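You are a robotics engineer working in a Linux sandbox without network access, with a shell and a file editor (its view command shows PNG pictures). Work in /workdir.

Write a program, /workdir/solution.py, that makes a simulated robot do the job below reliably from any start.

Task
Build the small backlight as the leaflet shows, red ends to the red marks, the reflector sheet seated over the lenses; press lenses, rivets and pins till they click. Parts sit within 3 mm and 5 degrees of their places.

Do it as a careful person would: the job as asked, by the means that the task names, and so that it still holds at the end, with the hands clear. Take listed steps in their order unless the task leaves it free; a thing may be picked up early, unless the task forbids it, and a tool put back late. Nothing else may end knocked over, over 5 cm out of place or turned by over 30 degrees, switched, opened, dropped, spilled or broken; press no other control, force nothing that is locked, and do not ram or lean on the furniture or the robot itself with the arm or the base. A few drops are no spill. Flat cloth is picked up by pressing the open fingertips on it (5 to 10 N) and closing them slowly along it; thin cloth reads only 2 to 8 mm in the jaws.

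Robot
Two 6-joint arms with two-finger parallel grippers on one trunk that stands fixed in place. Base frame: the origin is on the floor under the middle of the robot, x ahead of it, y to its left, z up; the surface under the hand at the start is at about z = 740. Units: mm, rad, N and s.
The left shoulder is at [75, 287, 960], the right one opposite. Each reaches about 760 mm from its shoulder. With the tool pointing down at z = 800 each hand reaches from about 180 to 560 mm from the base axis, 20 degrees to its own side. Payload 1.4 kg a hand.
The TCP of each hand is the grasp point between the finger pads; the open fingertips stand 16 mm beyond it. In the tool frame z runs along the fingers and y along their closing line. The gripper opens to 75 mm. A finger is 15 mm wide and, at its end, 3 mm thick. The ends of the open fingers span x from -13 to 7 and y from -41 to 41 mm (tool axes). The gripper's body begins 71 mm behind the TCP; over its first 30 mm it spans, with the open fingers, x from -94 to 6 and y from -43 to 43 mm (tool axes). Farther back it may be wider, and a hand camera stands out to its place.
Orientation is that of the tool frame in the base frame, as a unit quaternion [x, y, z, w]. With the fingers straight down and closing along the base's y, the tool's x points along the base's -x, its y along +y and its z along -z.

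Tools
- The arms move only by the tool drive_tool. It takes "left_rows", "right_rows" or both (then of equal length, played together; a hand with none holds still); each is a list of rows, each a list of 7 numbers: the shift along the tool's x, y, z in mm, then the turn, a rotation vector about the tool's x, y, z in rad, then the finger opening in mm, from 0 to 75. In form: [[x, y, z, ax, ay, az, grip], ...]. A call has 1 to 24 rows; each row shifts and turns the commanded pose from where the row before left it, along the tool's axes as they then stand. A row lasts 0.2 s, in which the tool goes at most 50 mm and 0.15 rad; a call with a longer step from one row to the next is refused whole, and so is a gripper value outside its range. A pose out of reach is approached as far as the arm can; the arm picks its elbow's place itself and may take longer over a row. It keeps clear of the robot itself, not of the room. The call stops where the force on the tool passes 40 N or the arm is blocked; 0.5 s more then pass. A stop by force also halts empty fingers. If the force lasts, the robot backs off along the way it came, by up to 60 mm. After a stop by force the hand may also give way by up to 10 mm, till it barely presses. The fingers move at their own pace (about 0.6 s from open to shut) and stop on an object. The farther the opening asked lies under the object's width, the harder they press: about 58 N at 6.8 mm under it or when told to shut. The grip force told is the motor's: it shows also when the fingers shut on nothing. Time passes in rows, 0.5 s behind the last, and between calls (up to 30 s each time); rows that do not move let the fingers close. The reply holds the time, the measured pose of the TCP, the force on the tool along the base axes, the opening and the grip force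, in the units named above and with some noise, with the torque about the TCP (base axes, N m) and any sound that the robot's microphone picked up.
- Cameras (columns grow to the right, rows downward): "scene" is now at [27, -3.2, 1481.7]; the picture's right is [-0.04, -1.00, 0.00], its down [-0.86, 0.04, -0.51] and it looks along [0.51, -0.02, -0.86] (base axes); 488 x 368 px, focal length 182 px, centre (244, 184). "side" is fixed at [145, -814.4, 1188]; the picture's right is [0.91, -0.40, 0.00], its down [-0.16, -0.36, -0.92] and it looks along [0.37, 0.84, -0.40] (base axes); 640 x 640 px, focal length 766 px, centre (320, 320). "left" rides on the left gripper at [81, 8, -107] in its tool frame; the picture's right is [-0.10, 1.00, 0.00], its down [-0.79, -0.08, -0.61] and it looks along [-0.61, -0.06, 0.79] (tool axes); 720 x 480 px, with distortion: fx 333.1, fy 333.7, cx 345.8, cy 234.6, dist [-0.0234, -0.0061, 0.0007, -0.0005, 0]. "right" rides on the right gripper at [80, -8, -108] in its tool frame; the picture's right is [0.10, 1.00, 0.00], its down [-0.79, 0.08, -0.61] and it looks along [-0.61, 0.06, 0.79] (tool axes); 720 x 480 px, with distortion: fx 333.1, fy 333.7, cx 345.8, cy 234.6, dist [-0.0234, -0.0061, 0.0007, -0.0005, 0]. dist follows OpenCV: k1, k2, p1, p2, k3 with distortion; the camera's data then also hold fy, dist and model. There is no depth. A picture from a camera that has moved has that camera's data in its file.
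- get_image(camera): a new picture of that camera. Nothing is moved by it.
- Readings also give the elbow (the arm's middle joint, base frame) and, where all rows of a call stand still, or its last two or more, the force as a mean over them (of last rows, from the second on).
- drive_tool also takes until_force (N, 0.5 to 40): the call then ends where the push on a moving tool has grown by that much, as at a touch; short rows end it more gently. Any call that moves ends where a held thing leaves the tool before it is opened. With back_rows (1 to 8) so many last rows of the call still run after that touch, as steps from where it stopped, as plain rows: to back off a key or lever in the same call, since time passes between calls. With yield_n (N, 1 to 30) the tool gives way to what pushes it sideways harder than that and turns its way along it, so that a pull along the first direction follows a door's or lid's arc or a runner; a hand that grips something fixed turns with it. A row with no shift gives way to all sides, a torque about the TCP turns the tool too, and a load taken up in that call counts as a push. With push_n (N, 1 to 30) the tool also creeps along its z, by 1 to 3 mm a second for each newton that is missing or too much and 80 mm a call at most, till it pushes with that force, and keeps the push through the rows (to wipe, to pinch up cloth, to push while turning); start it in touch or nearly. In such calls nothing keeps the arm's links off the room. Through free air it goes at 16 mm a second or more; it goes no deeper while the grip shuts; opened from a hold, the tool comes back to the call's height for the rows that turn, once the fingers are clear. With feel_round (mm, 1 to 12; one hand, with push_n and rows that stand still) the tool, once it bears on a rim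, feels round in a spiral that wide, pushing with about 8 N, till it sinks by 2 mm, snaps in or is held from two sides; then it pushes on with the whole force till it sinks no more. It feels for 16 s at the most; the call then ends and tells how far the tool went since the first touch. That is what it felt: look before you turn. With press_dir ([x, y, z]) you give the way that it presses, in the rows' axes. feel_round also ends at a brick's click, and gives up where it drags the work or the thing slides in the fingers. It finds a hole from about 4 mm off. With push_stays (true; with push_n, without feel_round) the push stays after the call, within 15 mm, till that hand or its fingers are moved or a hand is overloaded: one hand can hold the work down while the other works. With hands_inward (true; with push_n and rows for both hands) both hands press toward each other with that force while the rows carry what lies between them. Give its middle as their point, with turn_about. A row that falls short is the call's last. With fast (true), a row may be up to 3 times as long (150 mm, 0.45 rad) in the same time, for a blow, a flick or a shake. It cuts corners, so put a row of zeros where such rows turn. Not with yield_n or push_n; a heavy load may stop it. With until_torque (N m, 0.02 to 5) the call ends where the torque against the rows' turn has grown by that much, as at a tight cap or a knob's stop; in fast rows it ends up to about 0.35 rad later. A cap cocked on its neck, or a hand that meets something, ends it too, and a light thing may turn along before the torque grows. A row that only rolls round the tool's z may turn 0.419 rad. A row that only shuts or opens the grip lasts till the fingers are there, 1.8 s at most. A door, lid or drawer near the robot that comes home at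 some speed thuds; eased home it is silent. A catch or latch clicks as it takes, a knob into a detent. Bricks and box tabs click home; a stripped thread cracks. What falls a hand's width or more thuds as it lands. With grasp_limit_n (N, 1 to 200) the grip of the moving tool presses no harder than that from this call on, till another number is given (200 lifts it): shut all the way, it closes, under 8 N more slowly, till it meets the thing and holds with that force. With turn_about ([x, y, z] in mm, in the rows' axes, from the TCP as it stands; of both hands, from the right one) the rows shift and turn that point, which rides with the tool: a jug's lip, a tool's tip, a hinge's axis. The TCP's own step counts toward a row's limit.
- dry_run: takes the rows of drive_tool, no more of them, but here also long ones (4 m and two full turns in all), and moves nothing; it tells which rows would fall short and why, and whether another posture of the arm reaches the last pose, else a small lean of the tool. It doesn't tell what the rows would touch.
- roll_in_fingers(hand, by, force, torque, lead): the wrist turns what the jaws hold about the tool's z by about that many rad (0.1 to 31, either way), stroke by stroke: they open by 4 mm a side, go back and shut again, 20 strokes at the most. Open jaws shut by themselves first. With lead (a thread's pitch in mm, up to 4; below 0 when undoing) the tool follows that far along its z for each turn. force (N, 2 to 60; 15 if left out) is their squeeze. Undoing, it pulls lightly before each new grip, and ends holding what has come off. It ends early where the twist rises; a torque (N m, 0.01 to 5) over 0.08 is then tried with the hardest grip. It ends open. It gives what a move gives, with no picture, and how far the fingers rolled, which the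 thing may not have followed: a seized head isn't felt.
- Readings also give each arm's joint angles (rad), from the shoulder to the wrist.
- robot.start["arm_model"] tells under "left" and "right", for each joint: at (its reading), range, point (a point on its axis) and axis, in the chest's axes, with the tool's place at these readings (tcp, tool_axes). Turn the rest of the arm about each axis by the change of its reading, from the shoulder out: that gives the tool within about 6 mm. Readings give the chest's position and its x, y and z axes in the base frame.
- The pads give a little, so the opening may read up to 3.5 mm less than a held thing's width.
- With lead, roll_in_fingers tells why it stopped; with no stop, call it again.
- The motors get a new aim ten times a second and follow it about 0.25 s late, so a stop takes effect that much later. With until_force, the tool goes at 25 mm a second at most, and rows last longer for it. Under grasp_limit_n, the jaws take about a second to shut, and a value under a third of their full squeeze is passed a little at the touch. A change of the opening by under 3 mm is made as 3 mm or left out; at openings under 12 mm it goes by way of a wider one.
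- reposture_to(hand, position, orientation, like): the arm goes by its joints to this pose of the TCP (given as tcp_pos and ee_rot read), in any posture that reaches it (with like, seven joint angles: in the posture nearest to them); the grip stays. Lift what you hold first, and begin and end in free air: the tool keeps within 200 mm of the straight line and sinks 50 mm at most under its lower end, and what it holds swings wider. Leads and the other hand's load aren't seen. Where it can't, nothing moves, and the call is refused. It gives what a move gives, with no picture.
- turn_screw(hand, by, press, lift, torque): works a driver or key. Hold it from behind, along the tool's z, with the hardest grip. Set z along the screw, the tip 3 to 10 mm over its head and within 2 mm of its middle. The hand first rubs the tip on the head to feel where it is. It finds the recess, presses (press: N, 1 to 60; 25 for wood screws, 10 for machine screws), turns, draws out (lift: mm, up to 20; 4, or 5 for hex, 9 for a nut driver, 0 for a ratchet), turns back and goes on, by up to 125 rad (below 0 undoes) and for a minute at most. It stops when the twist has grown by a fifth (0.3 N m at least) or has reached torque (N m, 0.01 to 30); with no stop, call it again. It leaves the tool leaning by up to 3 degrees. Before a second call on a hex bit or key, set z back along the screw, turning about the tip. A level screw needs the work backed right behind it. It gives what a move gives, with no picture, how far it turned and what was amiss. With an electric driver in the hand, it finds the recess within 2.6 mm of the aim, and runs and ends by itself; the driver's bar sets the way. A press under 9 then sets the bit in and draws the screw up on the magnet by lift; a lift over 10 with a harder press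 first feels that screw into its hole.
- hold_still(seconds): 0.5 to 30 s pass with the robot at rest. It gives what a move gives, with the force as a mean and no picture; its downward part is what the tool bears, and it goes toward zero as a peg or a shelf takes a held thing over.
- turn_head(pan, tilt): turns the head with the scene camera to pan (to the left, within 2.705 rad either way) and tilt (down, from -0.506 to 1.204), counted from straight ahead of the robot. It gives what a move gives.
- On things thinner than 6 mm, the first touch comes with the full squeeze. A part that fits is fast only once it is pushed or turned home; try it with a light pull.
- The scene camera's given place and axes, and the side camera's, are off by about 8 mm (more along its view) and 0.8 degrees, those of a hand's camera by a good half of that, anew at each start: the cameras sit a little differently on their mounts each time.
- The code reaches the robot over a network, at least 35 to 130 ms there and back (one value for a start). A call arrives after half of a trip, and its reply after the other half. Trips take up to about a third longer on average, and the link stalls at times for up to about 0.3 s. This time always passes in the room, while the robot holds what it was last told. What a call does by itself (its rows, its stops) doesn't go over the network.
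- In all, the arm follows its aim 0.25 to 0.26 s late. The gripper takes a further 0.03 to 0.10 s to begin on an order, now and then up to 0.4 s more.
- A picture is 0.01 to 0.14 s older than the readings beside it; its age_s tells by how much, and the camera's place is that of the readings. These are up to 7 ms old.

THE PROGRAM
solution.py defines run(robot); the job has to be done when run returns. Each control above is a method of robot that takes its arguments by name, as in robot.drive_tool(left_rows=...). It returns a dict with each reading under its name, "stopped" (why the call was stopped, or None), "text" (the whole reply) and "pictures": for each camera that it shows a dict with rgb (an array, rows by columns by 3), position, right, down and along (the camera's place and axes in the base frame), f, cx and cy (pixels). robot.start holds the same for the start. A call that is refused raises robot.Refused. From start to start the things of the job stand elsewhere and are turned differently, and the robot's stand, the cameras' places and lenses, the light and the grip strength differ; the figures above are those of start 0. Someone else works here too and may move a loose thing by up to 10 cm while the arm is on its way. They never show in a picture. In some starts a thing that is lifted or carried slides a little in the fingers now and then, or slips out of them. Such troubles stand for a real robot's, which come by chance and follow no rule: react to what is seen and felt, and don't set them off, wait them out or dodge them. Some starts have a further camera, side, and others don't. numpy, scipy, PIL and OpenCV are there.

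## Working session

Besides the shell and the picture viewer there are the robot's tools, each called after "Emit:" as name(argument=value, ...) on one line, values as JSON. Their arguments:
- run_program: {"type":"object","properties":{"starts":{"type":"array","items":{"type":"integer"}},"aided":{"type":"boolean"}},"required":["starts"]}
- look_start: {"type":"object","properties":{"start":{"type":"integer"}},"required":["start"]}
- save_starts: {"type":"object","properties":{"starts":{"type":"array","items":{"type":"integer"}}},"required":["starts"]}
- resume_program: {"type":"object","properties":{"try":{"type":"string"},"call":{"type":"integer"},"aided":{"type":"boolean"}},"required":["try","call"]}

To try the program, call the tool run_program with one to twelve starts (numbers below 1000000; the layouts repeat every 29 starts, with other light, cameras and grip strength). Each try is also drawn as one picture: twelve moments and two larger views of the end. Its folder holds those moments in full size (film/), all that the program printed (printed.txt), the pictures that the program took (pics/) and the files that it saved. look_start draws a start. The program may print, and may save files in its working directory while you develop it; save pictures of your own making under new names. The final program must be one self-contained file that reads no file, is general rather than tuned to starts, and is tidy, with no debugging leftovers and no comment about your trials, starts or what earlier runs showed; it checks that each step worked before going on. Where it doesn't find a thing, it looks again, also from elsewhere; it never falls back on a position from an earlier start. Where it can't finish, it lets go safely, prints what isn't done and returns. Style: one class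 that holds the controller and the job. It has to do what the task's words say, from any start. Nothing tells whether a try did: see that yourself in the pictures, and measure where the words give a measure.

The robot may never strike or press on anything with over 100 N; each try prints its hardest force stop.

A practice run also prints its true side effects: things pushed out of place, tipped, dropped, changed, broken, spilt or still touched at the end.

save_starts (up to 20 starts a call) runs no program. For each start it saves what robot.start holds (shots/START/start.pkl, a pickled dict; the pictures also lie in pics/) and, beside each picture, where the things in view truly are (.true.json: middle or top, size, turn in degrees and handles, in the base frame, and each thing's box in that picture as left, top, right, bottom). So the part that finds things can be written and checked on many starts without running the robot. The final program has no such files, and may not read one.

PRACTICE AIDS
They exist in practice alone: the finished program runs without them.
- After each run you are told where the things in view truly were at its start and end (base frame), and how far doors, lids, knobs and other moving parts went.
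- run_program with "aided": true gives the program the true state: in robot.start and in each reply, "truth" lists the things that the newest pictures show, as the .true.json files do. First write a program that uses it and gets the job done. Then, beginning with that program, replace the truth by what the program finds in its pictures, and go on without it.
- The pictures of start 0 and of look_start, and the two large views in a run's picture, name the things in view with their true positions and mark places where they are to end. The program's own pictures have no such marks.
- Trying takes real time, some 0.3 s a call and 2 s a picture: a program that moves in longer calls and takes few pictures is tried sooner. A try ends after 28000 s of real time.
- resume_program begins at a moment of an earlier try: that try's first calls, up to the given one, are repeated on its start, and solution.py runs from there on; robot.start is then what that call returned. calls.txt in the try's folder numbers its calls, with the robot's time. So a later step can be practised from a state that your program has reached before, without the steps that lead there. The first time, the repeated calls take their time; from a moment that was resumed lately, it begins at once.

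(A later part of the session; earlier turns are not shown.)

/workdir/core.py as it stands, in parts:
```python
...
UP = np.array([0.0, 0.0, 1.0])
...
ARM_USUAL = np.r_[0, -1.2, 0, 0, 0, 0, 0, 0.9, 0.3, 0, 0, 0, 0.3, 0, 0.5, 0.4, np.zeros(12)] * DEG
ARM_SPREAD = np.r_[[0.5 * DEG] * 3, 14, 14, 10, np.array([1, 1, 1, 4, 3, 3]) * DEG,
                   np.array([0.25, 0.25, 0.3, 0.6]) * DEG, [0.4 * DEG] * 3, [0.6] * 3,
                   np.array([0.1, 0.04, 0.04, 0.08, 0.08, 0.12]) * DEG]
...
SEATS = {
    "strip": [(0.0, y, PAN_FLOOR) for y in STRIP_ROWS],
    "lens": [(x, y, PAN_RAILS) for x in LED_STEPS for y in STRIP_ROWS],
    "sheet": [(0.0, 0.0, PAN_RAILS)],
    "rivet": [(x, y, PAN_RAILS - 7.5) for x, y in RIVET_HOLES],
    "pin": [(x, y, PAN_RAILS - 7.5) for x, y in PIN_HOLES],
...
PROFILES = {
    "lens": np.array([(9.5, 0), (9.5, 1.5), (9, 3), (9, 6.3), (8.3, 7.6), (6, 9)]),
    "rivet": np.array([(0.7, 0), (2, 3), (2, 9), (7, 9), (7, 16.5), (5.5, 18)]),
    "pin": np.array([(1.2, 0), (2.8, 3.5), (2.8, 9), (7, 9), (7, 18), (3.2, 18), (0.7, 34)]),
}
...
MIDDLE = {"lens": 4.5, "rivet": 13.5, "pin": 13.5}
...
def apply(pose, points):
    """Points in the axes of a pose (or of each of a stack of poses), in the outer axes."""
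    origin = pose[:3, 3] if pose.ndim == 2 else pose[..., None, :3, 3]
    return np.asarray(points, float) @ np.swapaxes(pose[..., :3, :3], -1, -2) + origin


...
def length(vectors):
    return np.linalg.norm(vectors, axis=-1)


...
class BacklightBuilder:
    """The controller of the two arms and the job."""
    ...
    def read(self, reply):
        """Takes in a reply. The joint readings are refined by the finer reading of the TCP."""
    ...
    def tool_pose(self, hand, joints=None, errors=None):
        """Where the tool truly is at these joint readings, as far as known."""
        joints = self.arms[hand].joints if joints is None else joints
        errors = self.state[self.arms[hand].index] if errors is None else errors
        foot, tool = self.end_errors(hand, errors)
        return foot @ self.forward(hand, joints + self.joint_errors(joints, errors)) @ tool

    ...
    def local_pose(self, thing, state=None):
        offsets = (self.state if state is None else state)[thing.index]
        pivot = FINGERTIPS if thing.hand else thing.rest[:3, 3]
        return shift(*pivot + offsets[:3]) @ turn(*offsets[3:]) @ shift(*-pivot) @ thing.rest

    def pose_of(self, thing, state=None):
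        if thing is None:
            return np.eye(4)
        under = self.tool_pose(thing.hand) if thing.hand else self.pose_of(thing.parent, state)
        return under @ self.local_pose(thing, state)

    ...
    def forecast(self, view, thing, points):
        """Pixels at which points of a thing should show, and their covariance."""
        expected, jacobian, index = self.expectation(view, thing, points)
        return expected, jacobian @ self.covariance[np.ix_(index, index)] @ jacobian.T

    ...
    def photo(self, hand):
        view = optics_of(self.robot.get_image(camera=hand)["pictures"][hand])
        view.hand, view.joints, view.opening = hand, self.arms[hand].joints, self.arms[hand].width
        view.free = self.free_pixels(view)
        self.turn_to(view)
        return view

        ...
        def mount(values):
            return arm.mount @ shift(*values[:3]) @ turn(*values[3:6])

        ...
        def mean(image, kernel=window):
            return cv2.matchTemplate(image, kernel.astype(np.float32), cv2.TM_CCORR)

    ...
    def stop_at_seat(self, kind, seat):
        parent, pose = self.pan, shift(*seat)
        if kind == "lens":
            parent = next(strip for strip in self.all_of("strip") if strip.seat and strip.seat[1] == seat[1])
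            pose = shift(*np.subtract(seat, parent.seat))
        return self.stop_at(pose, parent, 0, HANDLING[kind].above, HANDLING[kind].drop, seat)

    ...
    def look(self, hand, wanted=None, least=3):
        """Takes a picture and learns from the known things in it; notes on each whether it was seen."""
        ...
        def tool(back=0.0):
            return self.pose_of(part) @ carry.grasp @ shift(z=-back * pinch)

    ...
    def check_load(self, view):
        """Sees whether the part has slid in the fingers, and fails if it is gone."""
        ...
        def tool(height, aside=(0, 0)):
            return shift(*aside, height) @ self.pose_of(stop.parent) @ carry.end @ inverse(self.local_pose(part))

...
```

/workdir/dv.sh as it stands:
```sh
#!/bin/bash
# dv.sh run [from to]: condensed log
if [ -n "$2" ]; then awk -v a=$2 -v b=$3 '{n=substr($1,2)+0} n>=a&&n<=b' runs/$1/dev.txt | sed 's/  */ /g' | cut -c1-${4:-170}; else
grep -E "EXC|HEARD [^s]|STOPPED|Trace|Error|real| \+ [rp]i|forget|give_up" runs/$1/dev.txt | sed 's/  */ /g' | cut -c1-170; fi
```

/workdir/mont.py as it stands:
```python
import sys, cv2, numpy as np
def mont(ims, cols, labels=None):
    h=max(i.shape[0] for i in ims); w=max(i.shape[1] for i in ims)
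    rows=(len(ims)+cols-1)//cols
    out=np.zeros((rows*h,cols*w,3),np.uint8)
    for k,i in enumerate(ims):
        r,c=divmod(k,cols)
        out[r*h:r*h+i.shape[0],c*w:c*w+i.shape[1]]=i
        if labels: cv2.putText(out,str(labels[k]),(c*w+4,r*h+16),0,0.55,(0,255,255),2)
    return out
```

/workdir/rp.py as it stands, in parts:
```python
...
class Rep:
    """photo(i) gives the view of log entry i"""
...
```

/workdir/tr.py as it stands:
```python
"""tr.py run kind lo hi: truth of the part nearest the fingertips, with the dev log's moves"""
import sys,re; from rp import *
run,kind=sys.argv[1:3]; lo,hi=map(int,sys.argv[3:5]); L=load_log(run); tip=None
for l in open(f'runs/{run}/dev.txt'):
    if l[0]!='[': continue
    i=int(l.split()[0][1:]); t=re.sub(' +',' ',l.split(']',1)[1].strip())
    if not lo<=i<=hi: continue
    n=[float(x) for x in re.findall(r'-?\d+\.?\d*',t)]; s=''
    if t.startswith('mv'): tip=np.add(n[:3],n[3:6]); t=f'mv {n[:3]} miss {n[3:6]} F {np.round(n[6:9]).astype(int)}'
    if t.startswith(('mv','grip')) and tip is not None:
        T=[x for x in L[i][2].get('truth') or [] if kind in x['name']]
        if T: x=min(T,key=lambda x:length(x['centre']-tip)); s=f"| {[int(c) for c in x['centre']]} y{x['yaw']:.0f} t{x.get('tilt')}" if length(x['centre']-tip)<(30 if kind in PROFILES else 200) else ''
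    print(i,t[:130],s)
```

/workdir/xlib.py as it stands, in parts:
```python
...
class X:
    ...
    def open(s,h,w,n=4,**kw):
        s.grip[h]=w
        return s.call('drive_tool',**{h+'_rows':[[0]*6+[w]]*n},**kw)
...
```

```bash
cd /workdir && python3 tr.py 022_start104 rivet 537 576 | cut -c1-220; python3 sh.py 022_start104 537 539 554 447 -c 200,130,520,370 -r
```

```text
537 look left ('pan', True) sheet#10:17/0.27/d1.9 pan#9:8/0.49/d0.1 
537 load w 12.5 [-0.39 -0.11 0.3 -0.02 0.05 0. ] rivet#27:33/0.68/d0.5 
538 mv [515.7, 243.5, 769.2] miss [-1.4, 0.3, 0.4] F [-3  1  1] | [512, 242, 769] y-85 t0
539 look left pan#9:7/0.42/d1.0 sheet#10:13/0.27/d0.2 
539 load w 12.5 [-0.6 -0.01 0.85 -0.08 -2.32 0. ] rivet#27:31/0.44/d0.8 
539 press_home left 
540 mv [515.7, 243.6, 767.8] miss [1.1, 0.1, -0.1] F [-4  1  0] | [515, 245, 767] y-85 t2
541 mv [515.7, 243.6, 767.8] miss [0.2, -0.4, -0.9] F [1 0 0] | [514, 244, 766] y-85 t2
542 mv [515.7, 243.6, 763.8] miss [-0.7, 0.5, 0.7] F [-4  1  0] | [513, 244, 763] y-85 t3
543 mv [515.7, 243.6, 763.8] miss [-1.1, -0.1, -1.9] F [1 0 0] | [513, 244, 760] y-85 t3
544 mv [515.7, 243.6, 763.8] miss [-0.6, 0.0, -1.1] F [ 0  0 -1] | [513, 244, 761] y-85 t2
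545 mv [515.7, 243.6, 758.8] miss [0.9, -0.8, 1.9] F [ 3 -2  2] | [514, 244, 760] y-85 t2
546 mv [515.7, 243.6, 753.8] miss [0.9, 0.1, 5.6] F [1 0 6] | [514, 244, 760] y-85 t3
547 mv [515.7, 243.6, 753.8] miss [1.0, 0.8, 4.3] F [ 5 -2 13] | [514, 244, 760] y-85 t3
548 mv [515.7, 243.6, 753.8] miss [0.4, 0.9, 2.4] F [ 3 -3 20] | [514, 244, 760] y-85 t3
549 mv [515.7, 243.6, 753.8] miss [0.3, 1.1, 1.8] F [ 0 -3 23] | [514, 244, 760] y-85 t4
550 mv [515.7, 243.6, 753.8] miss [1.0, 1.4, 6.0] F [ 5 -3  7] | [514, 244, 760] y-85 t3
551 mv [516.2, 243.1, 767.8] miss [-0.1, 1.1, -0.5] F [ 0  0 -1] | [514, 243, 765] y-85 t3
552 mv [516.2, 243.1, 767.8] miss [0.5, -0.6, 1.5] F [0 0 0] | [514, 241, 768] y-85 t2
553 mv [516.2, 243.1, 767.8] miss [-0.2, -0.3, 0.2] F [ 2 -1  0] | [514, 241, 767] y-85 t2
554 look left pan#9:7/0.19/d1.3 sheet#10:13/0.29/d0.2 
554 load w 12.5 [-0.89 -0.1 1.17 -0.11 -4.19 0.02] rivet#27:32/0.31/d0.7 
555 mv [516.8, 243.4, 764.1] miss [0.6, -0.8, 0.4] F [-5  2  0] | [516, 244, 764] y-85 t4
556 mv [516.8, 243.4, 764.1] miss [0.6, -0.2, -0.2] F [-5  1  0] | [515, 244, 763] y-85 t4
557 mv [516.8, 243.4, 764.1] miss [0.2, -0.0, -0.1] F [0 0 0] | [515, 244, 763] y-84 t4
558 mv [516.8, 243.4, 759.1] miss [-0.5, 0.1, 1.3] F [ 4 -1  2] | [514, 244, 760] y-85 t4
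559 mv [516.8, 243.4, 754.1] miss [-0.1, 0.9, 4.8] F [-3  0  5] | [514, 244, 760] y-85 t4
560 mv [516.8, 243.4, 754.1] miss [-0.3, 1.3, 2.7] F [-3 -1 15] | [514, 244, 760] y-85 t5
561 mv [516.8, 243.4, 754.1] miss [-0.6, 1.4, 1.3] F [ 3 -4 21] | [514, 244, 760] y-85 t5
562 mv [516.8, 243.4, 754.1] miss [-0.4, 1.4, 0.6] F [-1 -3 24] | [514, 244, 760] y-86 t6
563 mv [516.8, 243.4, 754.1] miss [-2.1, 2.2, -0.7] F [ 1 -5 26] | [514, 244, 760] y-85 t5
564 mv [516.8, 243.4, 754.1] miss [-0.2, 1.7, 4.6] F [-6  1  6] | [514, 244, 760] y-85 t5
565 mv [516.1, 244.9, 768.1] miss [-0.2, 1.1, -0.6] F [ 1  0 -1] | [514, 245, 766] y-85 t5
566 mv [516.1, 244.9, 768.1] miss [-1.8, -0.2, -0.9] F [ 5 -1 -1] | [512, 244, 766] y-85 t4
567 mv [516.1, 244.9, 768.1] miss [1.5, -0.7, 0.9] F [-5  1  0] | [515, 243, 769] y-85 t4
568 mv [516.1, 244.9, 764.1] miss [-0.8, 0.1, -0.0] F [1 0 1] | [513, 244, 763] y-85 t4
569 mv [516.1, 244.9, 764.1] miss [-0.8, 0.2, -0.1] F [ 1 -1  0] | [513, 244, 763] y-85 t4
570 mv [516.1, 244.9, 764.1] miss [0.7, -0.6, 0.6] F [-4  1  0] | [515, 244, 764] y-85 t4
571 mv [516.1, 244.9, 759.1] miss [-0.1, -0.3, 1.1] F [1 0 2] | [514, 244, 760] y-85 t4
572 mv [516.1, 244.9, 754.1] miss [0.4, 0.4, 4.7] F [ 3 -2  8] | [514, 244, 760] y-85 t4
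573 mv [516.1, 244.9, 754.1] miss [0.0, 0.1, 2.9] F [-2 -2 13] | [514, 244, 760] y-85 t5
574 mv [516.1, 244.9, 754.1] miss [-0.3, 0.3, 1.0] F [ 0 -3 23] | [514, 244, 760] y-85 t5
575 mv [516.1, 244.9, 754.1] miss [-1.9, 0.6, -0.6] F [ 2 -4 26] | [514, 244, 760] y-85 t5
576 mv [516.1, 244.9, 754.1] miss [-2.2, 0.5, -1.1] F [ 2 -3 27] | [514, 244, 760] y-85 t5Traceback (most recent call last):
  File "/workdir/sh.py", line 8, in <module>
    if R.L[i][1]['camera'] not in HANDS:
       ~~~~~~~~~^^^^^^^^^^
KeyError: 'camera'
```

View /workdir/tmp/m.png

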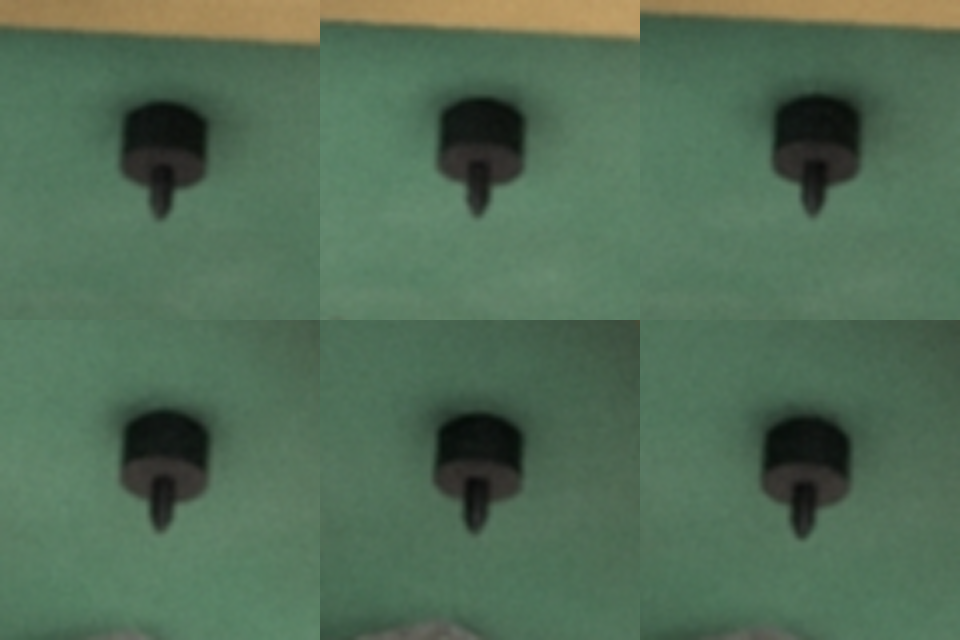

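```bash
cd /workdir && cat sh.py; python3 sh.py 022_start104 537 539 554 612; ./dv.sh 022_start104 420 480 210 | grep "look\|load"
```

```text
"""python3 sh.py run i j k ... [-c x0,y0,x1,y1] : montage of logged pictures with model overlay (state before the picture)"""
import sys; from rp import *
a=sys.argv[1:]; crop=None; raw='-r' in a
if raw: a.remove('-r')
if '-c' in a: k=a.index('-c'); crop=list(map(int,a[k+1].split(','))); del a[k:k+2]
R=Rep(a[0]); ims=[]
for i in map(int,a[1:]):
    if R.L[i][1]['camera'] not in HANDS:
        ims.append(cv2.resize(list(dec(R.L[i][2])['pictures'].values())[0]['rgb'],(720,480),interpolation=cv2.INTER_CUBIC)); continue
    v=R.photo(i,True); b=R.b; im=v.rgb.astype('u1'); x0,y0,x1,y1=crop or (0,0,720,480); s=min(720/(x1-x0),480/(y1-y0))
    im=cv2.resize(im[y0:y1,x0:x1],None,fx=s,fy=s,interpolation=cv2.INTER_CUBIC)
    for t in b.things*(not raw):
        P=b.pose_of(t)
        if apply(inverse(v.camera),P[:3,3])[2]<20: continue
        pts=MARKS[t.kind][:,:3] if t.kind in MARKS else b.outline(v,t.kind,P)[0][::3]
        for p in b.project(v,apply(P,pts)): cv2.circle(im,tuple((((p-[x0,y0]+.5)*s-.5)*16).astype(int)),20 if t.kind in MARKS else 10,(255,0,0) if t.kind!='strip' else (0,0,255),-1,cv2.LINE_AA,4)
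    cv2.putText(im,str(i),(5,20),0,.7,(255,255,0),2); ims.append(im)
while len(ims)%2 and len(ims)>1: ims.append(ims[0]*0)
save('m',np.vstack([np.hstack(ims[k:k+2]) for k in range(0,len(ims),2)]))
[422 654s] look left pan#9:5/0.28/d1.1
[422 654s] load w 0.0 [0. 0. 0. 0. 0. 0.]
[424 656s] look left 
[424 656s] load w 0.0 [0. 0. 0. 0. 0. 0.]
[431 665s] look left ('sheet', True) pan#9:10/0.21/d0.4 pin#28:62/0.36/d0.1 sheet#10:15/0.13/d0.7
[433 668s] look left ('rivet', True) pan#9:3/0.48/d1.2 pin#28:66/0.49/d0.5 rivet#25:61/0.33/d0.1
[435 671s] look left ('rivet', True) pin#28:64/0.48/d0.5 rivet#25:63/0.49/d0.3
[440 678s] look left ('pan', True) sheet#10:5/0.09/d1.1 rivet#22:50/0.46/d0.5 pin#28:63/0.43/d0.5 pin#29:67/0.29/d0.2 pan#9:5/0.23/d0.5
[440 678s] load w 12.5 [-1.19 -0.03 -0.07 0.1 -1.03 -0.04] rivet#25:35/0.80/d1.4
[442 680s] look left pan#9:5/0.15/d1.4 sheet#10:8/0.20/d0.2 rivet#22:53/0.47/d0.6 pin#28:70/0.57/d0.1
[442 680s] load w 12.5 [-1.66 -0.09 0.59 0.19 -1.98 -0.09] rivet#25:36/0.61/d1.0
[454 693s] look left pan#9:5/0.16/d1.0 sheet#10:8/0.19/d0.2 rivet#22:56/0.49/d0.3 pin#28:59/0.28/d0.3
[454 693s] load w 12.5 [-2.24 -0.18 1.46 0.24 -2. -0.11] rivet#25:37/0.45/d1.1
[466 710s] look left ('rivet', True) rivet#23:65/0.63/d8.1 pin#24:73/0.39/d0.4 pin#26:83/0.76/d3.3 rivet#27:72/0.90/d1.2
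[468 712s] look left ('rivet', True) rivet#23:50/0.76/d1.0 pin#24:52/0.29/d0.2 rivet#27:74/0.94/d1.9
[473 722s] look left ('pan', True) pan#9:3/0.42/d1.4
[473 722s] load w 12.5 [-1.46 0.05 -0.52 -0.09 1.27 0.13] rivet#27:45/0.79/d1.6
[475 724s] look left 
[475 724s] load w 12.5 [-1.83 -0.06 -0.04 -0.16 1.03 0.19] rivet#27:46/0.81/d0.7
```

View /workdir/tmp/m.png

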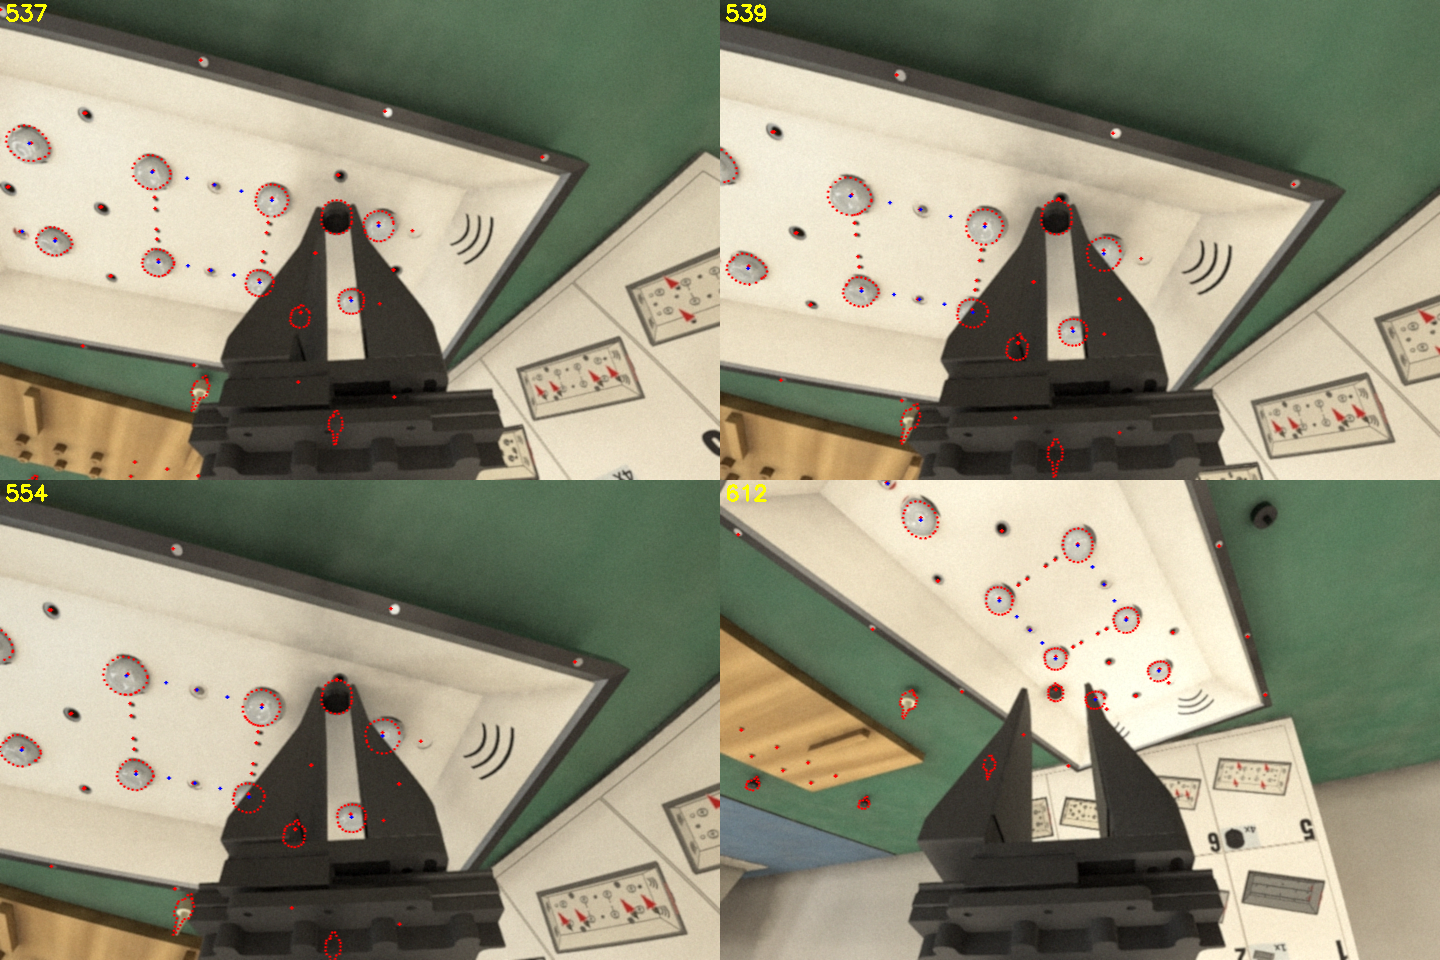

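```bash
cd /workdir && cat > perr.py <<'E'
"""error of the held part against its seat, by truth, at each press"""
import sys,re; from rp import *
kind=sys.argv[1]; A=[]
for run in sys.argv[2:]:
    R=Rep(run); b=R.b
    idx=[int(m) for m in re.findall(r'\[(\d+) \d+s\] *press_home',open(f'runs/{run}/dev.txt').read())]
    T=[np.array(t['centre']) for e in R.L for t in e[2].get('truth') or [] if kind in t['name'] and abs(t['centre'][2]-{'rivet':753,'lens':755}[kind])<.6]
    for i in idx:
        if i not in R.pics: continue
        v=R.photo(i,True); arm=b.arms[v.hand]; p=arm.held
        if p.kind!=kind: continue
        v=b.look(v.hand); b.check_load(v)
        mid=np.array([0,0,PROFILES[kind][-1,1]/2]); q=arm.joints; tool=b.tool_pose(v.hand)
        seat=min(SEATS[kind],key=lambda s:length((apply(b.pose_of(b.pan),s)-b.pose_of(p)[:3,3])[:2])); st=b.stop_at_seat(kind,seat); S=apply(b.pose_of(st.parent)@st.pose,mid)
        near=[t for t in T if length((t-S)[:2])<6]
        if not near: continue
        E=np.mean(near,0)-S; E[2]={'rivet':752.7,'lens':755.4}[kind]-S[2]; out=[]
        s0=b.state[p.index].copy(); los=apply(b.local_pose(p),MIDDLE[kind]*UP)-arm.mount[:3,3]; los/=length(los)
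        for s in (s0,np.r_[s0[:3]-los*(los@s0[:3]),s0[3:]],np.r_[s0[:3]-los*(los@s0[:3]),0,0,0],0*s0):
            b.state[p.index]=s; D=[]
            for j in range(i,i+8):
                if j>i and R.L[j][0]!='drive_tool': break
                b.read(R.rd(j)); est=apply(b.pose_of(p),mid)
                if j>i and arm.force[2]>3: break
                c=[t['centre'] for t in R.L[j][2].get('truth') or [] if kind in t['name'] and length(t['centre']-est)<9]
                D+=[c[0]-est] if c else []
            e=np.mean(D,0)-E; y=tool[:3,1]; x=np.cross(UP,y); out+=[e@x,e@y,e[2]]
        A.append(out); print(run,i,v.hand[0],f'L{np.degrees(np.arccos(-tool[2,2])):.0f}',len(D),np.round(out,1))
print(np.mean(A,0),np.std(A,0),sep='\n')
E
python3 perr.py rivet 015_start45 020_start98 020_start101 021_start127 022_start89 022_start100 022_start96 022_start104
```

```text
015_start45 452 r L34 6 [ 0.9 -0.6  0.1 -0.1 -0.6 -0.3  0.2 -0.6 -0.1  0.3 -0.7 -0.2]
015_start45 480 l L27 5 [ 1.2 -0.1  0.9  0.2 -0.1  0.3  0.1 -0.1  0.2 -0.1 -0.2  0.6]
015_start45 501 r L32 4 [ 0.5 -0.3  0.4 -0.5 -0.2 -0.1 -0.7 -0.2 -0.2 -0.9 -0.2  0.1]
015_start45 525 r L56 4 [-0.9 -0.3  0.7 -1.3 -0.3  0.7 -1.3 -0.3  0.6 -1.3 -0.4  1.1]
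020_start98 427 l L44 4 [ 0.1  0.2  0.4 -0.8  0.1  0.1 -0.9  0.1  0.  -1.3  0.2  1.5]
020_start98 467 l L14 8 [ 0.9 -0.1  1.   0.4 -0.2  0.5  0.3 -0.2  0.4 -0.  -0.2  0.7]
020_start101 481 l L19 5 [ 0.8 -0.4  0.5  0.1 -0.4  0.  -0.1 -0.4 -0.1 -0.8 -0.4  0.9]
020_start101 511 l L43 5 [-0.7 -0.7  0.  -1.9 -0.8 -0.3 -2.1 -0.8 -0.4 -2.3 -0.7  0.5]
020_start101 533 r L23 2 [ 1.4 -0.   1.3  0.3  0.   0.5  0.1  0.1  0.4  0.   0.   0.6]
020_start101 552 r L34 3 [ 2.  -0.2  1.   1.2 -0.1  0.6  0.9 -0.2  0.5  0.6 -0.2  1.2]
021_start127 180 l L15 4 [ 1.5 -0.   0.8  0.7 -0.1 -0.   0.6 -0.1 -0.1  0.6 -0.2 -0.1]
021_start127 255 l L15 4 [ 1.4 -0.3  0.8  0.4 -0.4 -0.1  0.3 -0.4 -0.2  0.3 -0.5 -0.2]
022_start89 442 r L39 7 [ 1.4 -0.   0.9  1.1  0.   0.8  0.9  0.   0.7  0.7  0.1  1.1]
022_start89 464 r L48 8 [-0.5 -0.6  0.7 -1.6 -0.5  0.5 -1.6 -0.5  0.5 -1.9 -0.6  2. ]
022_start89 523 r L16 6 [ 0.4 -0.7  0.   0.2 -0.7 -0.3 -0.  -0.7 -0.3  0.1 -0.7 -0.4]
022_start100 469 l L19 7 [ 0.9  0.   0.6 -0.2 -0.1 -0.4 -0.3 -0.1 -0.4 -0.4 -0.1 -0.2]
022_start100 491 l L35 4 [ 0.5  0.3  0.6 -0.6  0.2  0.1 -0.8  0.2 -0.  -1.   0.2  0.3]
022_start100 511 r L43 6 [ 1.5 -0.4  0.4  0.4 -0.4  0.1  0.3 -0.4  0.1  0.  -0.4  1. ]
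022_start100 568 r L46 8 [ 1.5  0.4  0.2  0.7  0.5  0.   0.5  0.5 -0.   0.6  0.5 -0.2]
022_start96 555 r L31 8 [0.8 0.4 0.6 0.6 0.4 0.5 0.4 0.4 0.3 0.4 0.4 0.3]
022_start96 579 r L47 8 [ 1.4 -0.2  0.3  0.6 -0.2  0.2  0.4 -0.2  0.   0.3 -0.3  0.6]
022_start96 605 r L35 3 [ 1.8 -0.8  0.5  1.5 -0.7  0.4  1.2 -0.7  0.3  0.4 -0.7  2.2]
022_start96 698 r L33 7 [ 0.6  0.1  0.5  0.   0.2  0.3 -0.2  0.2  0.2 -0.5  0.1  1.1]
022_start104 442 l L15 4 [ 0.9 -0.5  0.4 -0.1 -0.6 -0.5 -0.3 -0.6 -0.6 -1.  -0.6  0.2]
[ 0.84 -0.2   0.56  0.04 -0.21  0.15 -0.09 -0.21  0.07 -0.3  -0.23  0.6 ]
[0.74 0.34 0.31 0.82 0.34 0.35 0.79 0.34 0.34 0.82 0.34 0.69]
```

```bash
cd /workdir && python3 sh.py 022_start104 466 468 473 475; cat src/30_vision.py
```

```text
    # ---------------------------------------------------------------- vision

    def photo(self, hand):
        view = optics_of(self.robot.get_image(camera=hand)["pictures"][hand])
        view.hand, view.joints, view.opening = hand, self.arms[hand].joints, self.arms[hand].width
        view.free = self.free_pixels(view)
        self.turn_to(view)
        return view

    @staticmethod
    def project(view, points, camera=None):
        local = apply(inverse(view.camera if camera is None else camera), points)
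        flat = local[..., :2] / np.maximum(local[..., 2:], 1e-3)
        x, y = flat[..., 0], flat[..., 1]
        square = np.minimum(x * x + y * y, 2.5)
        k1, k2, p1, p2, k3 = view.distortion
        radial = 1 + square * (k1 + square * (k2 + square * k3))
        near = square < 2.5
        bent = np.stack([x * radial + near * (2 * p1 * x * y + p2 * (square + 2 * x * x)),
                         y * radial + near * (2 * p2 * x * y + p1 * (square + 2 * y * y))], -1)
        return np.clip(bent * view.focal + view.centre, -5000, 5000)

    @staticmethod
    def point_at(view, pixels, height):
        """Where the rays of these pixels meet a level plane."""
        flat = ((np.asarray(pixels, float) - view.centre) / view.focal).reshape(-1, 1, 2)
        flat = cv2.undistortPoints(flat, np.eye(3), view.distortion)[:, 0]
        rays = np.c_[flat, np.ones(len(flat))] @ view.camera[:3, :3].T
        origin = view.camera[:3, 3]
        return origin + rays * ((height - origin[2]) / np.minimum(rays[:, 2], -1e-3))[:, None]

    @staticmethod
    def sample(image, pixels):
        pixels = np.asarray(pixels, np.float32)
        grid = pixels if pixels.ndim == 3 else pixels[None]
        values = cv2.remap(image, grid[..., 0], grid[..., 1], cv2.INTER_LINEAR)
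        return values if pixels.ndim == 3 else values[0]

    def free_pixels(self, view):
        """1 where the picture isn't covered by the gripper, else 0."""
        mount = self.arms[view.hand].mount
        hulls = [(hull + [0, view.opening / 2, 0]) * [1, side, 1] for hull in FINGER_HULLS for side in (1, -1)]
        hulls.append(np.array(list(itertools.product((6, -60), (-50, 0, 50), (-57, -100)))))
        free = np.ones(view.rgb.shape[:2], np.uint8)
        for hull in hulls:
            cv2.fillConvexPoly(free, cv2.convexHull(self.project(view, hull, mount).round().astype(np.int32)), 0)
        return cv2.erode(free, np.ones((3, 3))).astype(np.float32)

    def steps_across(self, image, pixels, normals, reach):
        """Offsets along each normal, and how fast the image's value grows there."""
        offsets = np.arange(-reach - 2, reach + 2.1, 0.5)
        line = pixels[:, None] + offsets[:, None] * normals[:, None]
        along = normals[:, None, ::-1] * [0.7, -0.7]
        profile = sum(self.sample(image, line + side * along) for side in (-1, 0, 1)) / 3
        return offsets[3:-3], 2 * ndimage.gaussian_filter1d(profile, 1.6, axis=1, order=1)[:, 3:-3]

    @staticmethod
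    def nearest_peaks(offsets, values):
        """For each row, the offset and height of its strongest peak, near ones preferred."""
        before, here, after = values[:, :-2], values[:, 1:-1], values[:, 2:]
        merit = here * np.exp(-0.5 * (offsets[1:-1] / offsets[-1]) ** 2) * (here > before) * (here >= after)
        at = np.arange(len(values)), merit.argmax(1)
        bend = np.minimum(before[at] - 2 * here[at] + after[at], -1e-6)
        fine = np.clip(0.25 * (before[at] - after[at]) / bend, -0.25, 0.25)
        return offsets[1:-1][at[1]] + fine, np.where(merit[at] > 0, here[at], 0)

    def finger_outline(self, view, mount):
        points, ahead = [], []
        for side in (1, -1):
            corners = (FINGER + [0, view.opening / 2, 0]) * [1, side, 1]
            for a, b, start, end, count in FINGER_EDGES[:5 if view.opening > 40 else 3]:
                edge = corners[b] - corners[a]
                points.append(corners[a] + np.linspace(start, end, count)[:, None] * edge)
                ahead.append(points[-1] + 0.01 * side * edge)
        pixels = self.project(view, np.vstack(points), mount)
        along = self.project(view, np.vstack(ahead), mount) - pixels
        return pixels, along[:, ::-1] * [1, -1] / length(along)[:, None]

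    def calibrate_mount(self, views):
        """Finds how the camera sits on the hand from the fingers' outline; tells whether it fits."""
        arm = self.arms[views[0].hand]
        shades = [np.log(view.rgb[..., 1] + 10) for view in views]
        gradients = [np.dstack([ndimage.gaussian_filter(shade, 3, order=order) for order in ((0, 1), (1, 0))])
                     for shade in shades]

        def mount(values):
            return arm.mount @ shift(*values[:3]) @ turn(*values[3:6])

        grid = np.array(list(itertools.product(np.arange(-20, 20.1, 1), repeat=2)))
        trials = []
        for depth in np.arange(-24, 24.1, 2):
            merit = 0
            for view, gradient in zip(views, gradients):
                at = np.array([0, 0, depth, 0, 0, 0])
                normals = self.finger_outline(view, mount(at))[1]
                pixels, jacobian = slopes(lambda v: self.finger_outline(view, mount(v))[0].ravel(), at)
                moved = (pixels + grid @ jacobian[:, :2].T).reshape(len(grid), -1, 2)
                merit = merit + np.tanh(12 * (self.sample(gradient, moved) * normals).sum(-1)).sum(1)
            trials.append((merit.max(), *grid[merit.argmax()], depth))
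        values = np.r_[max(trials)[1:], 0, 0, 0, 0]
        prior = 0.3 / np.array([10, 10, 10, 0.4 * DEG, 0.4 * DEG, 0.4 * DEG, 0.3])
        for reach in (5, 4, 3, 2, 2, 2):
            rows, gaps = [], []
            for view in views:
                pixels, normals = self.finger_outline(view, mount(values))
                found, strength = self.nearest_peaks(*self.steps_across(view.rgb[..., 1], pixels, normals, reach))
                jacobian = slopes(lambda v: (self.finger_outline(view, mount(v))[0] * normals).sum(1) + v[6], values)[1]
                rows.append(jacobian[strength > 5])
                gaps.append(found[strength > 5] - values[6])
            rows, gaps = np.vstack(rows), np.concatenate(gaps)
            weighted = rows.T / (1 + (gaps / (0.08 * reach ** 2)) ** 2)
            values = values + np.linalg.solve(weighted @ rows + np.diag(prior ** 2),
                                              weighted @ gaps - prior ** 2 * values)
        if np.sum(np.abs(gaps) < 0.6) < 25 * len(views):
            return False
        arm.mount = mount(values)
        for view in views:
            view.free = self.free_pixels(view)
        return True

    def find_discs(self, view, pose, mark, reach):
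        """Pixels of the discs that look like this mark within `reach` of its place."""
        x, y, z, radius, look = mark
        middle = apply(pose, [x, y, z])
        sight = view.camera[:3, 3] - middle
        grain = length(sight) / view.focal[0]
        facing = sight @ pose[:3, 2] / length(sight)
        if facing < 0.3 or radius * facing < 1.1 * grain:
            return []
        step = radius / 6
        rim = radius + {DARK: max(1.4, 0.35 * radius), BRIGHT: 1.2, YELLOW: 2.0}[look]
        half = int(np.ceil(rim / step))
        span = np.arange(-half - int(reach / step) - 2, half + int(reach / step) + 3) * step
        plane = np.stack(np.broadcast_arrays(x + span[None], y + span[:, None], z), -1)
        pixels = self.project(view, apply(pose, plane))
        colour = self.sample(view.rgb, pixels)
        shade = colour.mean(2)
        patch = {DARK: -shade, BRIGHT: shade, YELLOW: colour[..., :2].mean(2) - colour[..., 2]}[look]
        distance = np.hypot(*np.mgrid[-half:half + 1, -half:half + 1]) * step
        window = (distance <= rim).astype(np.float32) / np.sum(distance <= rim)
        disc = 0.5 - 0.5 * np.tanh((distance - radius) / (1.1 * grain))
        disc = (disc - np.sum(disc * window)).astype(np.float32)
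        power = np.sum(disc * disc * window)

        def mean(image, kernel=window):
            return cv2.matchTemplate(image, kernel.astype(np.float32), cv2.TM_CCORR)

        contrast = mean(patch, disc * window) / power
        match = contrast * np.sqrt(power / np.maximum(mean(patch * patch) - mean(patch) ** 2, 1))
        good = ((match > 0.72) & (contrast > 0.16 * mean(shade)) & (match == ndimage.maximum_filter(match, 5))
                & (mean(self.sample(view.free, pixels)) > 0.98))
        found = []
        for row, column in sorted(np.argwhere(good[1:-1, 1:-1]) + 1, key=lambda at: -match[tuple(at)])[:6]:
            lines = match[row, column - 1:column + 2], match[row - 1:row + 2, column]
            fine = [0.5 * (a - c) / min(a - 2 * b + c, -1e-9) for a, b, c in lines]
            found.append(self.project(view, apply(pose, plane[row + half, column + half] + np.r_[fine, 0] * step)))
        return found

    def match_marks(self, view, pose, marks, expected, covariance):
        """The marks that are seen, as {number: pixel}, given where they are expected and how surely."""
        spread = np.sqrt(np.diag(covariance).reshape(-1, 2).max(1))
        grain = length(apply(pose, marks[:, :3]) - view.camera[:3, 3]) / view.focal[0]
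        size = np.array(view.free.shape[::-1])
        inside = np.all(np.abs(expected.reshape(-1, 2) - size / 2) < size / 2 + np.minimum(spread, 40)[:, None], 1)
        candidates = [self.find_discs(view, pose, mark, np.clip(4 * s * g, 2.5, 60)) if seen else []
                      for mark, s, g, seen in zip(marks, spread, grain, inside)]
        noise = np.repeat(0.5 + 0.03 * np.minimum(spread, 60), 2)
        return self.associate(expected, covariance + np.diag(noise ** 2), candidates)

    def track_marks(self, view, thing, least):
        """Looks for a large thing's marks and learns from them; tells whether enough were there."""
        marks = self.open_marks(thing)
        if len(marks) < least:
            return False
        seen = self.match_marks(view, self.pose_of(thing), marks, *self.forecast(view, thing, marks[:, :3]))
        if len(seen) < least:
            return False
        marks = marks[list(seen)]
        self.absorb(view, thing, marks[:, :3], list(seen.values()), np.where(marks[:, 4] == DARK, 0.25, 0.5))
        return True

    def open_marks(self, thing):
        marks = MARKS[thing.kind]
        if thing.kind == "strip" and thing.seat is not None:
            marks = marks[marks[:, 4] == YELLOW]
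        for part in self.all_of(*PROFILES):
            if part.parent is thing:
                marks = marks[length(marks[:, :2] - part.rest[:2, 3]) > 8]
        return marks
```

View /workdir/tmp/m.png

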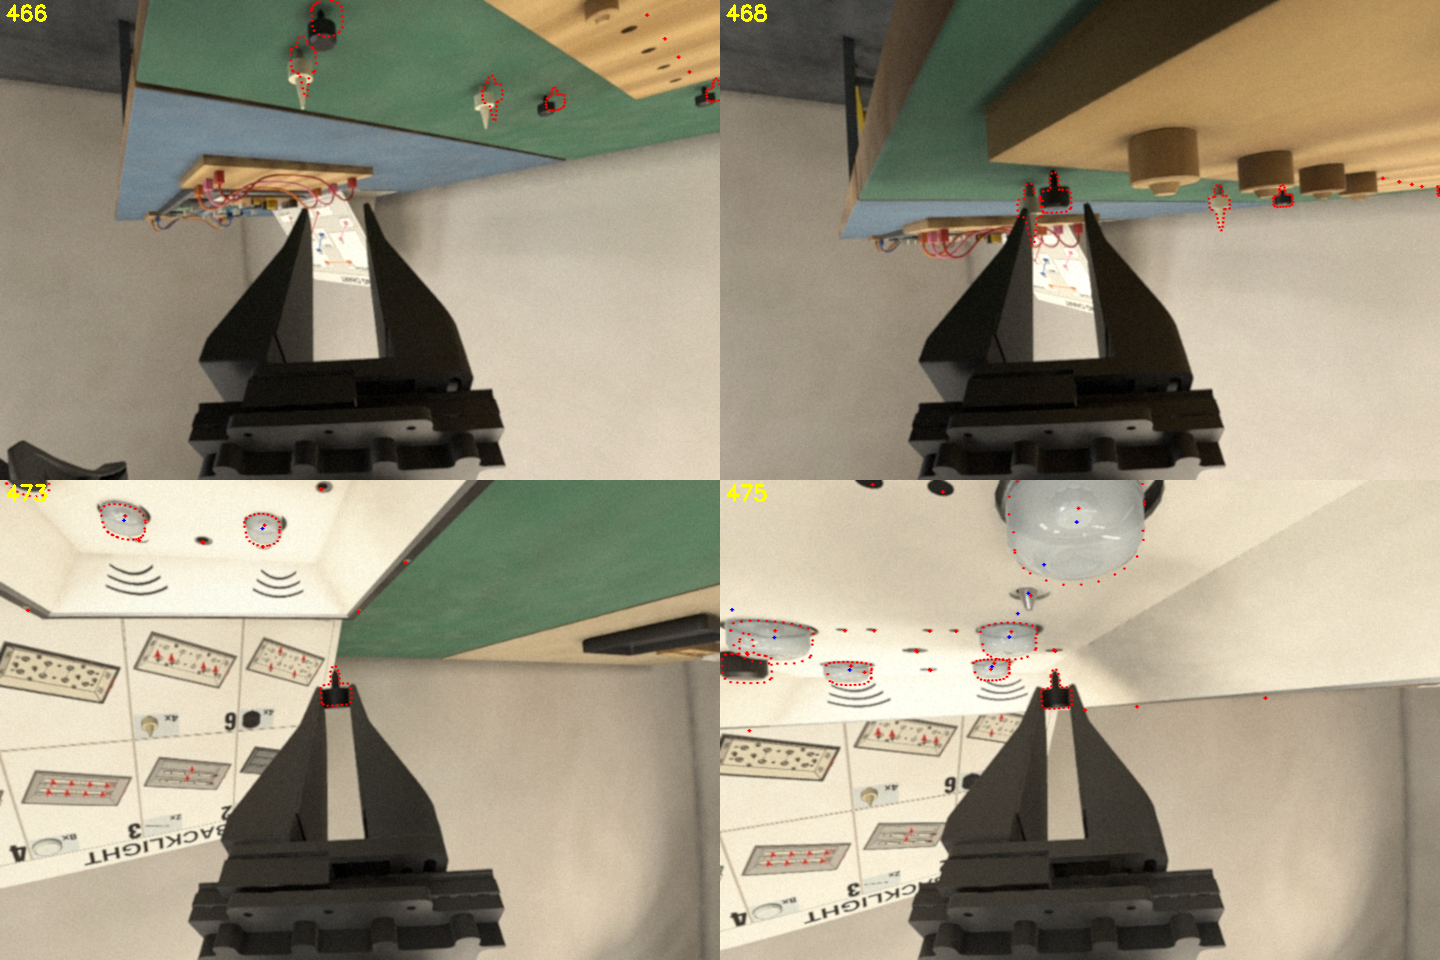

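```bash
cd /workdir && cat src/10_kin.py; cat > tmp/a6.py <<'E'
from rp import *
R=Rep('022_start104'); b=R.b
for i in (466,468,537):
    v=R.photo(i,True); t=[t for t in b.things if t.index[0]//6==27][0]
    print(np.degrees(v.joints),np.sqrt(np.diag(b.forecast(v,t,[13*UP])[1])))
    a=b.arms['left']; print((b.state[a.index]-ARM_USUAL)/ARM_SPREAD); print(np.sqrt(np.diag(b.covariance))[a.index]/ARM_SPREAD)
print(a.mount, b.arms['right'].mount)
E
PYTHONPATH=$PYTHONPATH:. python3 tmp/a6.py; grep "look left" runs/022_start104/dev.txt | grep -o "^\[[0-9]*\|[a-z]*#[0-9]*:[0-9]*/[0-9.]*/d[2-9][0-9.]*" | tr '\n' ' ' | sed 's/\(\[[0-9]* \)*\(\[[0-9]* [a-z]\)/\2/g'
```

```text
    # ------------------------------------------------------------ kinematics

    @staticmethod
    def forward(hand, joints):
        pose = shift(*SHOULDER[hand])
        for axis, angle, link in zip(JOINT_AXES, joints, LINKS):
            pose[:3, :3] = pose[:3, :3] @ cv2.Rodrigues(axis * angle)[0]
            pose[:3, 3] += pose[:3, :3] @ link
        pose[:3, [0, 2]] *= -1
        return pose

    @staticmethod
    def backward(hand, poses):
        """The joint angles for one or many tool poses; NaN where the arm is too short."""
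        across, closing, along, tcp = np.moveaxis(poses[..., :3, :], -1, 0)
        x, y, z = np.moveaxis(tcp + LINKS[5, 2] * along + LINKS[5, 0] * across - SHOULDER[hand], -1, 0)
        swing = np.arctan2(y, x)

        def aside(axis):
            return axis[..., 1] * np.cos(swing) - axis[..., 0] * np.sin(swing)

        pitch = np.arctan2(-along[..., 0] * np.cos(swing) - along[..., 1] * np.sin(swing), -along[..., 2])
        out = np.hypot(x, y) - LINKS[0, 0] - LINKS[3, 2] * np.sin(pitch)
        up = z - LINKS[3, 2] * np.cos(pitch)
        upper, fore = length(LINKS[1:3])
        cosine = (out ** 2 + up ** 2 - upper ** 2 - fore ** 2) / (2 * upper * fore)
        bend = np.arccos(np.where(np.abs(cosine) <= 1, cosine, np.nan))
        shoulder = np.arctan2(out, up) - np.arctan2(fore * np.sin(bend), upper + fore * cosine)
        elbow = bend - np.arctan2(LINKS[2, 0], LINKS[2, 2])
        return np.stack([swing, shoulder, elbow, pitch - shoulder - elbow, np.arcsin(np.clip(-aside(along), -1, 1)),
                         np.arctan2(aside(across), aside(closing))], -1)

    @staticmethod
    def joint_errors(joints, errors):
        upper, fore, hand = np.moveaxis(np.cumsum(joints[..., 1:4], -1), -1, 0)
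        sag = np.zeros(joints.shape)
        sag[..., 1:5] = np.stack([np.sin(upper), np.cos(fore), -np.sin(hand), -np.sin(joints[..., 4])], -1)
        return errors[6:12] + sag * np.pad(errors[12:16], 1) + errors[PLAY]

    @staticmethod
    def end_errors(hand, errors):
        foot = shift(*(SHOULDER[hand] + errors[3:6])) @ turn(*errors[:3]) @ shift(*-SHOULDER[hand])
        return foot, shift(*errors[19:22]) @ turn(*errors[16:19])

    def tool_pose(self, hand, joints=None, errors=None):
        """Where the tool truly is at these joint readings, as far as known."""
        joints = self.arms[hand].joints if joints is None else joints
        errors = self.state[self.arms[hand].index] if errors is None else errors
        foot, tool = self.end_errors(hand, errors)
        return foot @ self.forward(hand, joints + self.joint_errors(joints, errors)) @ tool

    def joints_for(self, hand, poses):
        """The joint readings at which the tool truly has these poses; NaN out of reach."""
        errors = self.state[self.arms[hand].index]
        foot, tool = self.end_errors(hand, errors)
        true = self.backward(hand, inverse(foot) @ poses @ inverse(tool))
        joints = true - self.joint_errors(true - errors[6:12], errors)
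        return np.where(np.all((joints > JOINT_LOW) & (joints < JOINT_HIGH), -1, keepdims=True), joints, np.nan)

[-73.81  74.5  -65.99 -67.02 -15.31 -14.61] [3.9  3.78]
[ 0.71  0.15 -0.15  1.89 -0.29 -0.54 -0.39  0.43 -1.25  1.74 -0.68 -0.23 -1.12  2.6   0.91  0.28  0.22 -0.11 -0.32  1.64  0.59 -0.97  0.    0.    0.    0.    0.    0.  ]
[0.06 0.08 0.9  0.07 0.08 0.05 0.46 0.1  0.08 0.02 0.02 0.12 0.23 0.3  0.31 0.13 0.11 0.1  0.89 0.32 0.51 0.46 1.   1.   1.   1.   1.   1.  ]
[-73.55  78.34 -54.79 -82.58 -14.5  -14.38] [2.8  1.99]
[ 0.67  0.08 -0.16  1.86 -0.25 -0.6  -0.4   0.48 -1.4   1.78 -0.7  -0.23 -1.03  2.8   1.73  0.12  0.11 -0.11 -0.44  1.55  0.81 -1.38  0.02  0.06  0.09  0.21 -0.15 -0.02]
[0.05 0.07 0.9  0.07 0.08 0.05 0.46 0.1  0.08 0.02 0.02 0.12 0.23 0.3  0.3  0.12 0.11 0.1  0.89 0.32 0.51 0.46 1.   1.   1.   1.   1.   1.  ]
[-12.17  52.66 -23.82 -32.95  -0.2   46.41] [0.14 0.43]
[ 0.7   0.13 -0.16  1.91 -0.25 -0.59 -0.45  0.43 -1.38  1.77 -0.72 -0.24 -1.01  2.79  1.71  0.11  0.14 -0.13 -0.4   1.61  0.75 -1.32 -0.   -0.   -0.    0.   -0.   -0.  ]
[0.05 0.07 0.9  0.06 0.07 0.05 0.46 0.1  0.08 0.02 0.02 0.12 0.22 0.29 0.28 0.12 0.11 0.1  0.89 0.31 0.51 0.45 1.   1.   1.   1.   1.   1.  ]
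[[  -0.09   -0.79   -0.61   88.01]
 [   1.     -0.07   -0.05   11.96]
 [  -0.     -0.61    0.79 -113.83]
 [   0.      0.      0.      1.  ]] [[   0.1    -0.79   -0.61   79.34]
 [   1.      0.08    0.06   -8.63]
 [   0.     -0.61    0.79 -112.61]
 [   0.      0.      0.      1.  ]]
[5 pan#9:9/0.12/d43.5 [9 sheet#10:12/0.10/d2.0 [11 pan#9:11/0.12/d2.5 [40 strip#12:4/0.30/d2.6 rivet#22:56/0.42/d2.0 [50 lens#14:59/0.30/d3.9 [52 pan#9:5/0.21/d2.2 [54 pin#28:98/0.48/d2.2 [58 pin#29:76/0.56/d2.2 [107 lens#16:58/0.38/d2.4 [120 lens#14:60/0.22/d2.2 [155 lens#16:62/0.32/d4.1 [163 pin#29:66/0.48/d2.2 [191 lens#18:56/0.24/d5.5 [212 lens#17:69/0.50/d2.1 [224 lens#15:56/0.21/d4.4 [260 lens#20:55/0.29/d2.6 [296 lens#21:59/0.20/d2.6 [389 sheet#10:15/0.12/d2.0 [415 sheet#10:13/0.11/d2.9 [466 rivet#23:65/0.63/d8.1 pin#26:83/0.76/d3.3 [530 rivet#27:72/0.37/d2.4 [595 pan#9:7/0.18/d2.5 [604 pan#9:10/0.26/d2.2 [620 rivet#30:61/0.51/d3.3 rivet#30:69/0.42/d2.0 [622 rivet#30:62/1.05/d2.0 [687 rivet#30:44/0.71/d3.4 [689 
```

```bash
cd /workdir && cat > tmp/obs.py <<'E'
import sys; sys.path.insert(0,'/workdir')
from rp import *
for run in sys.argv[1:]:
    R=Rep(run); b=R.b; O=[]; cur=[]
    def absorb(view,thing,points,pixels,noise,normals=None):
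        l=BacklightBuilder.absorb(b,view,thing,points,pixels,noise,normals)
        if not thing.hand: cur.append((thing,np.array(points),np.array(pixels),noise+0*l,normals,l))
        return l
    b.absorb=absorb
    for i in R.pics[:190]:
        v=R.photo(i,True); cur.clear()
        if not b.things: continue
        b.photo=lambda h:v; b.look(v.hand); del b.photo
        O.append(dict(i=i,hand=v.hand,q=v.joints,focal=v.focal,centre=v.centre,distortion=v.distortion,
            obs=[((t.kind,t.index[0],t.rest.tobytes()),b.pose_of(t),*r) for t,*r in cur]))
    pickle.dump((O,{h:(b.state[a.index],a.mount) for h,a in b.arms.items()}),open(f'/workdir/tmp/obs_{run}.pkl','wb'))
E
(python3 tmp/obs.py 022_start104 022_start100 020_start98 015_start45 & sleep 3; python3 tmp/obs.py 022_start89 022_start96 020_start101 021_start127; wait); ls -la tmp/obs_*
```

```text
-rw-r--r-- 1 agent agent 1246440 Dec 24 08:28 tmp/obs_015_start45.pkl
-rw-r--r-- 1 agent agent 2031263 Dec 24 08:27 tmp/obs_020_start101.pkl
-rw-r--r-- 1 agent agent 1700177 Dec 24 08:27 tmp/obs_020_start98.pkl
-rw-r--r-- 1 agent agent 1157252 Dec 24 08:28 tmp/obs_021_start127.pkl
-rw-r--r-- 1 agent agent 1708523 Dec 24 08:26 tmp/obs_022_start100.pkl
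-rw-r--r-- 1 agent agent 1591384 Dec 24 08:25 tmp/obs_022_start104.pkl
-rw-r--r-- 1 agent agent 1350783 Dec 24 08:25 tmp/obs_022_start89.pkl
-rw-r--r-- 1 agent agent 2098652 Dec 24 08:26 tmp/obs_022_start96.pkl
```

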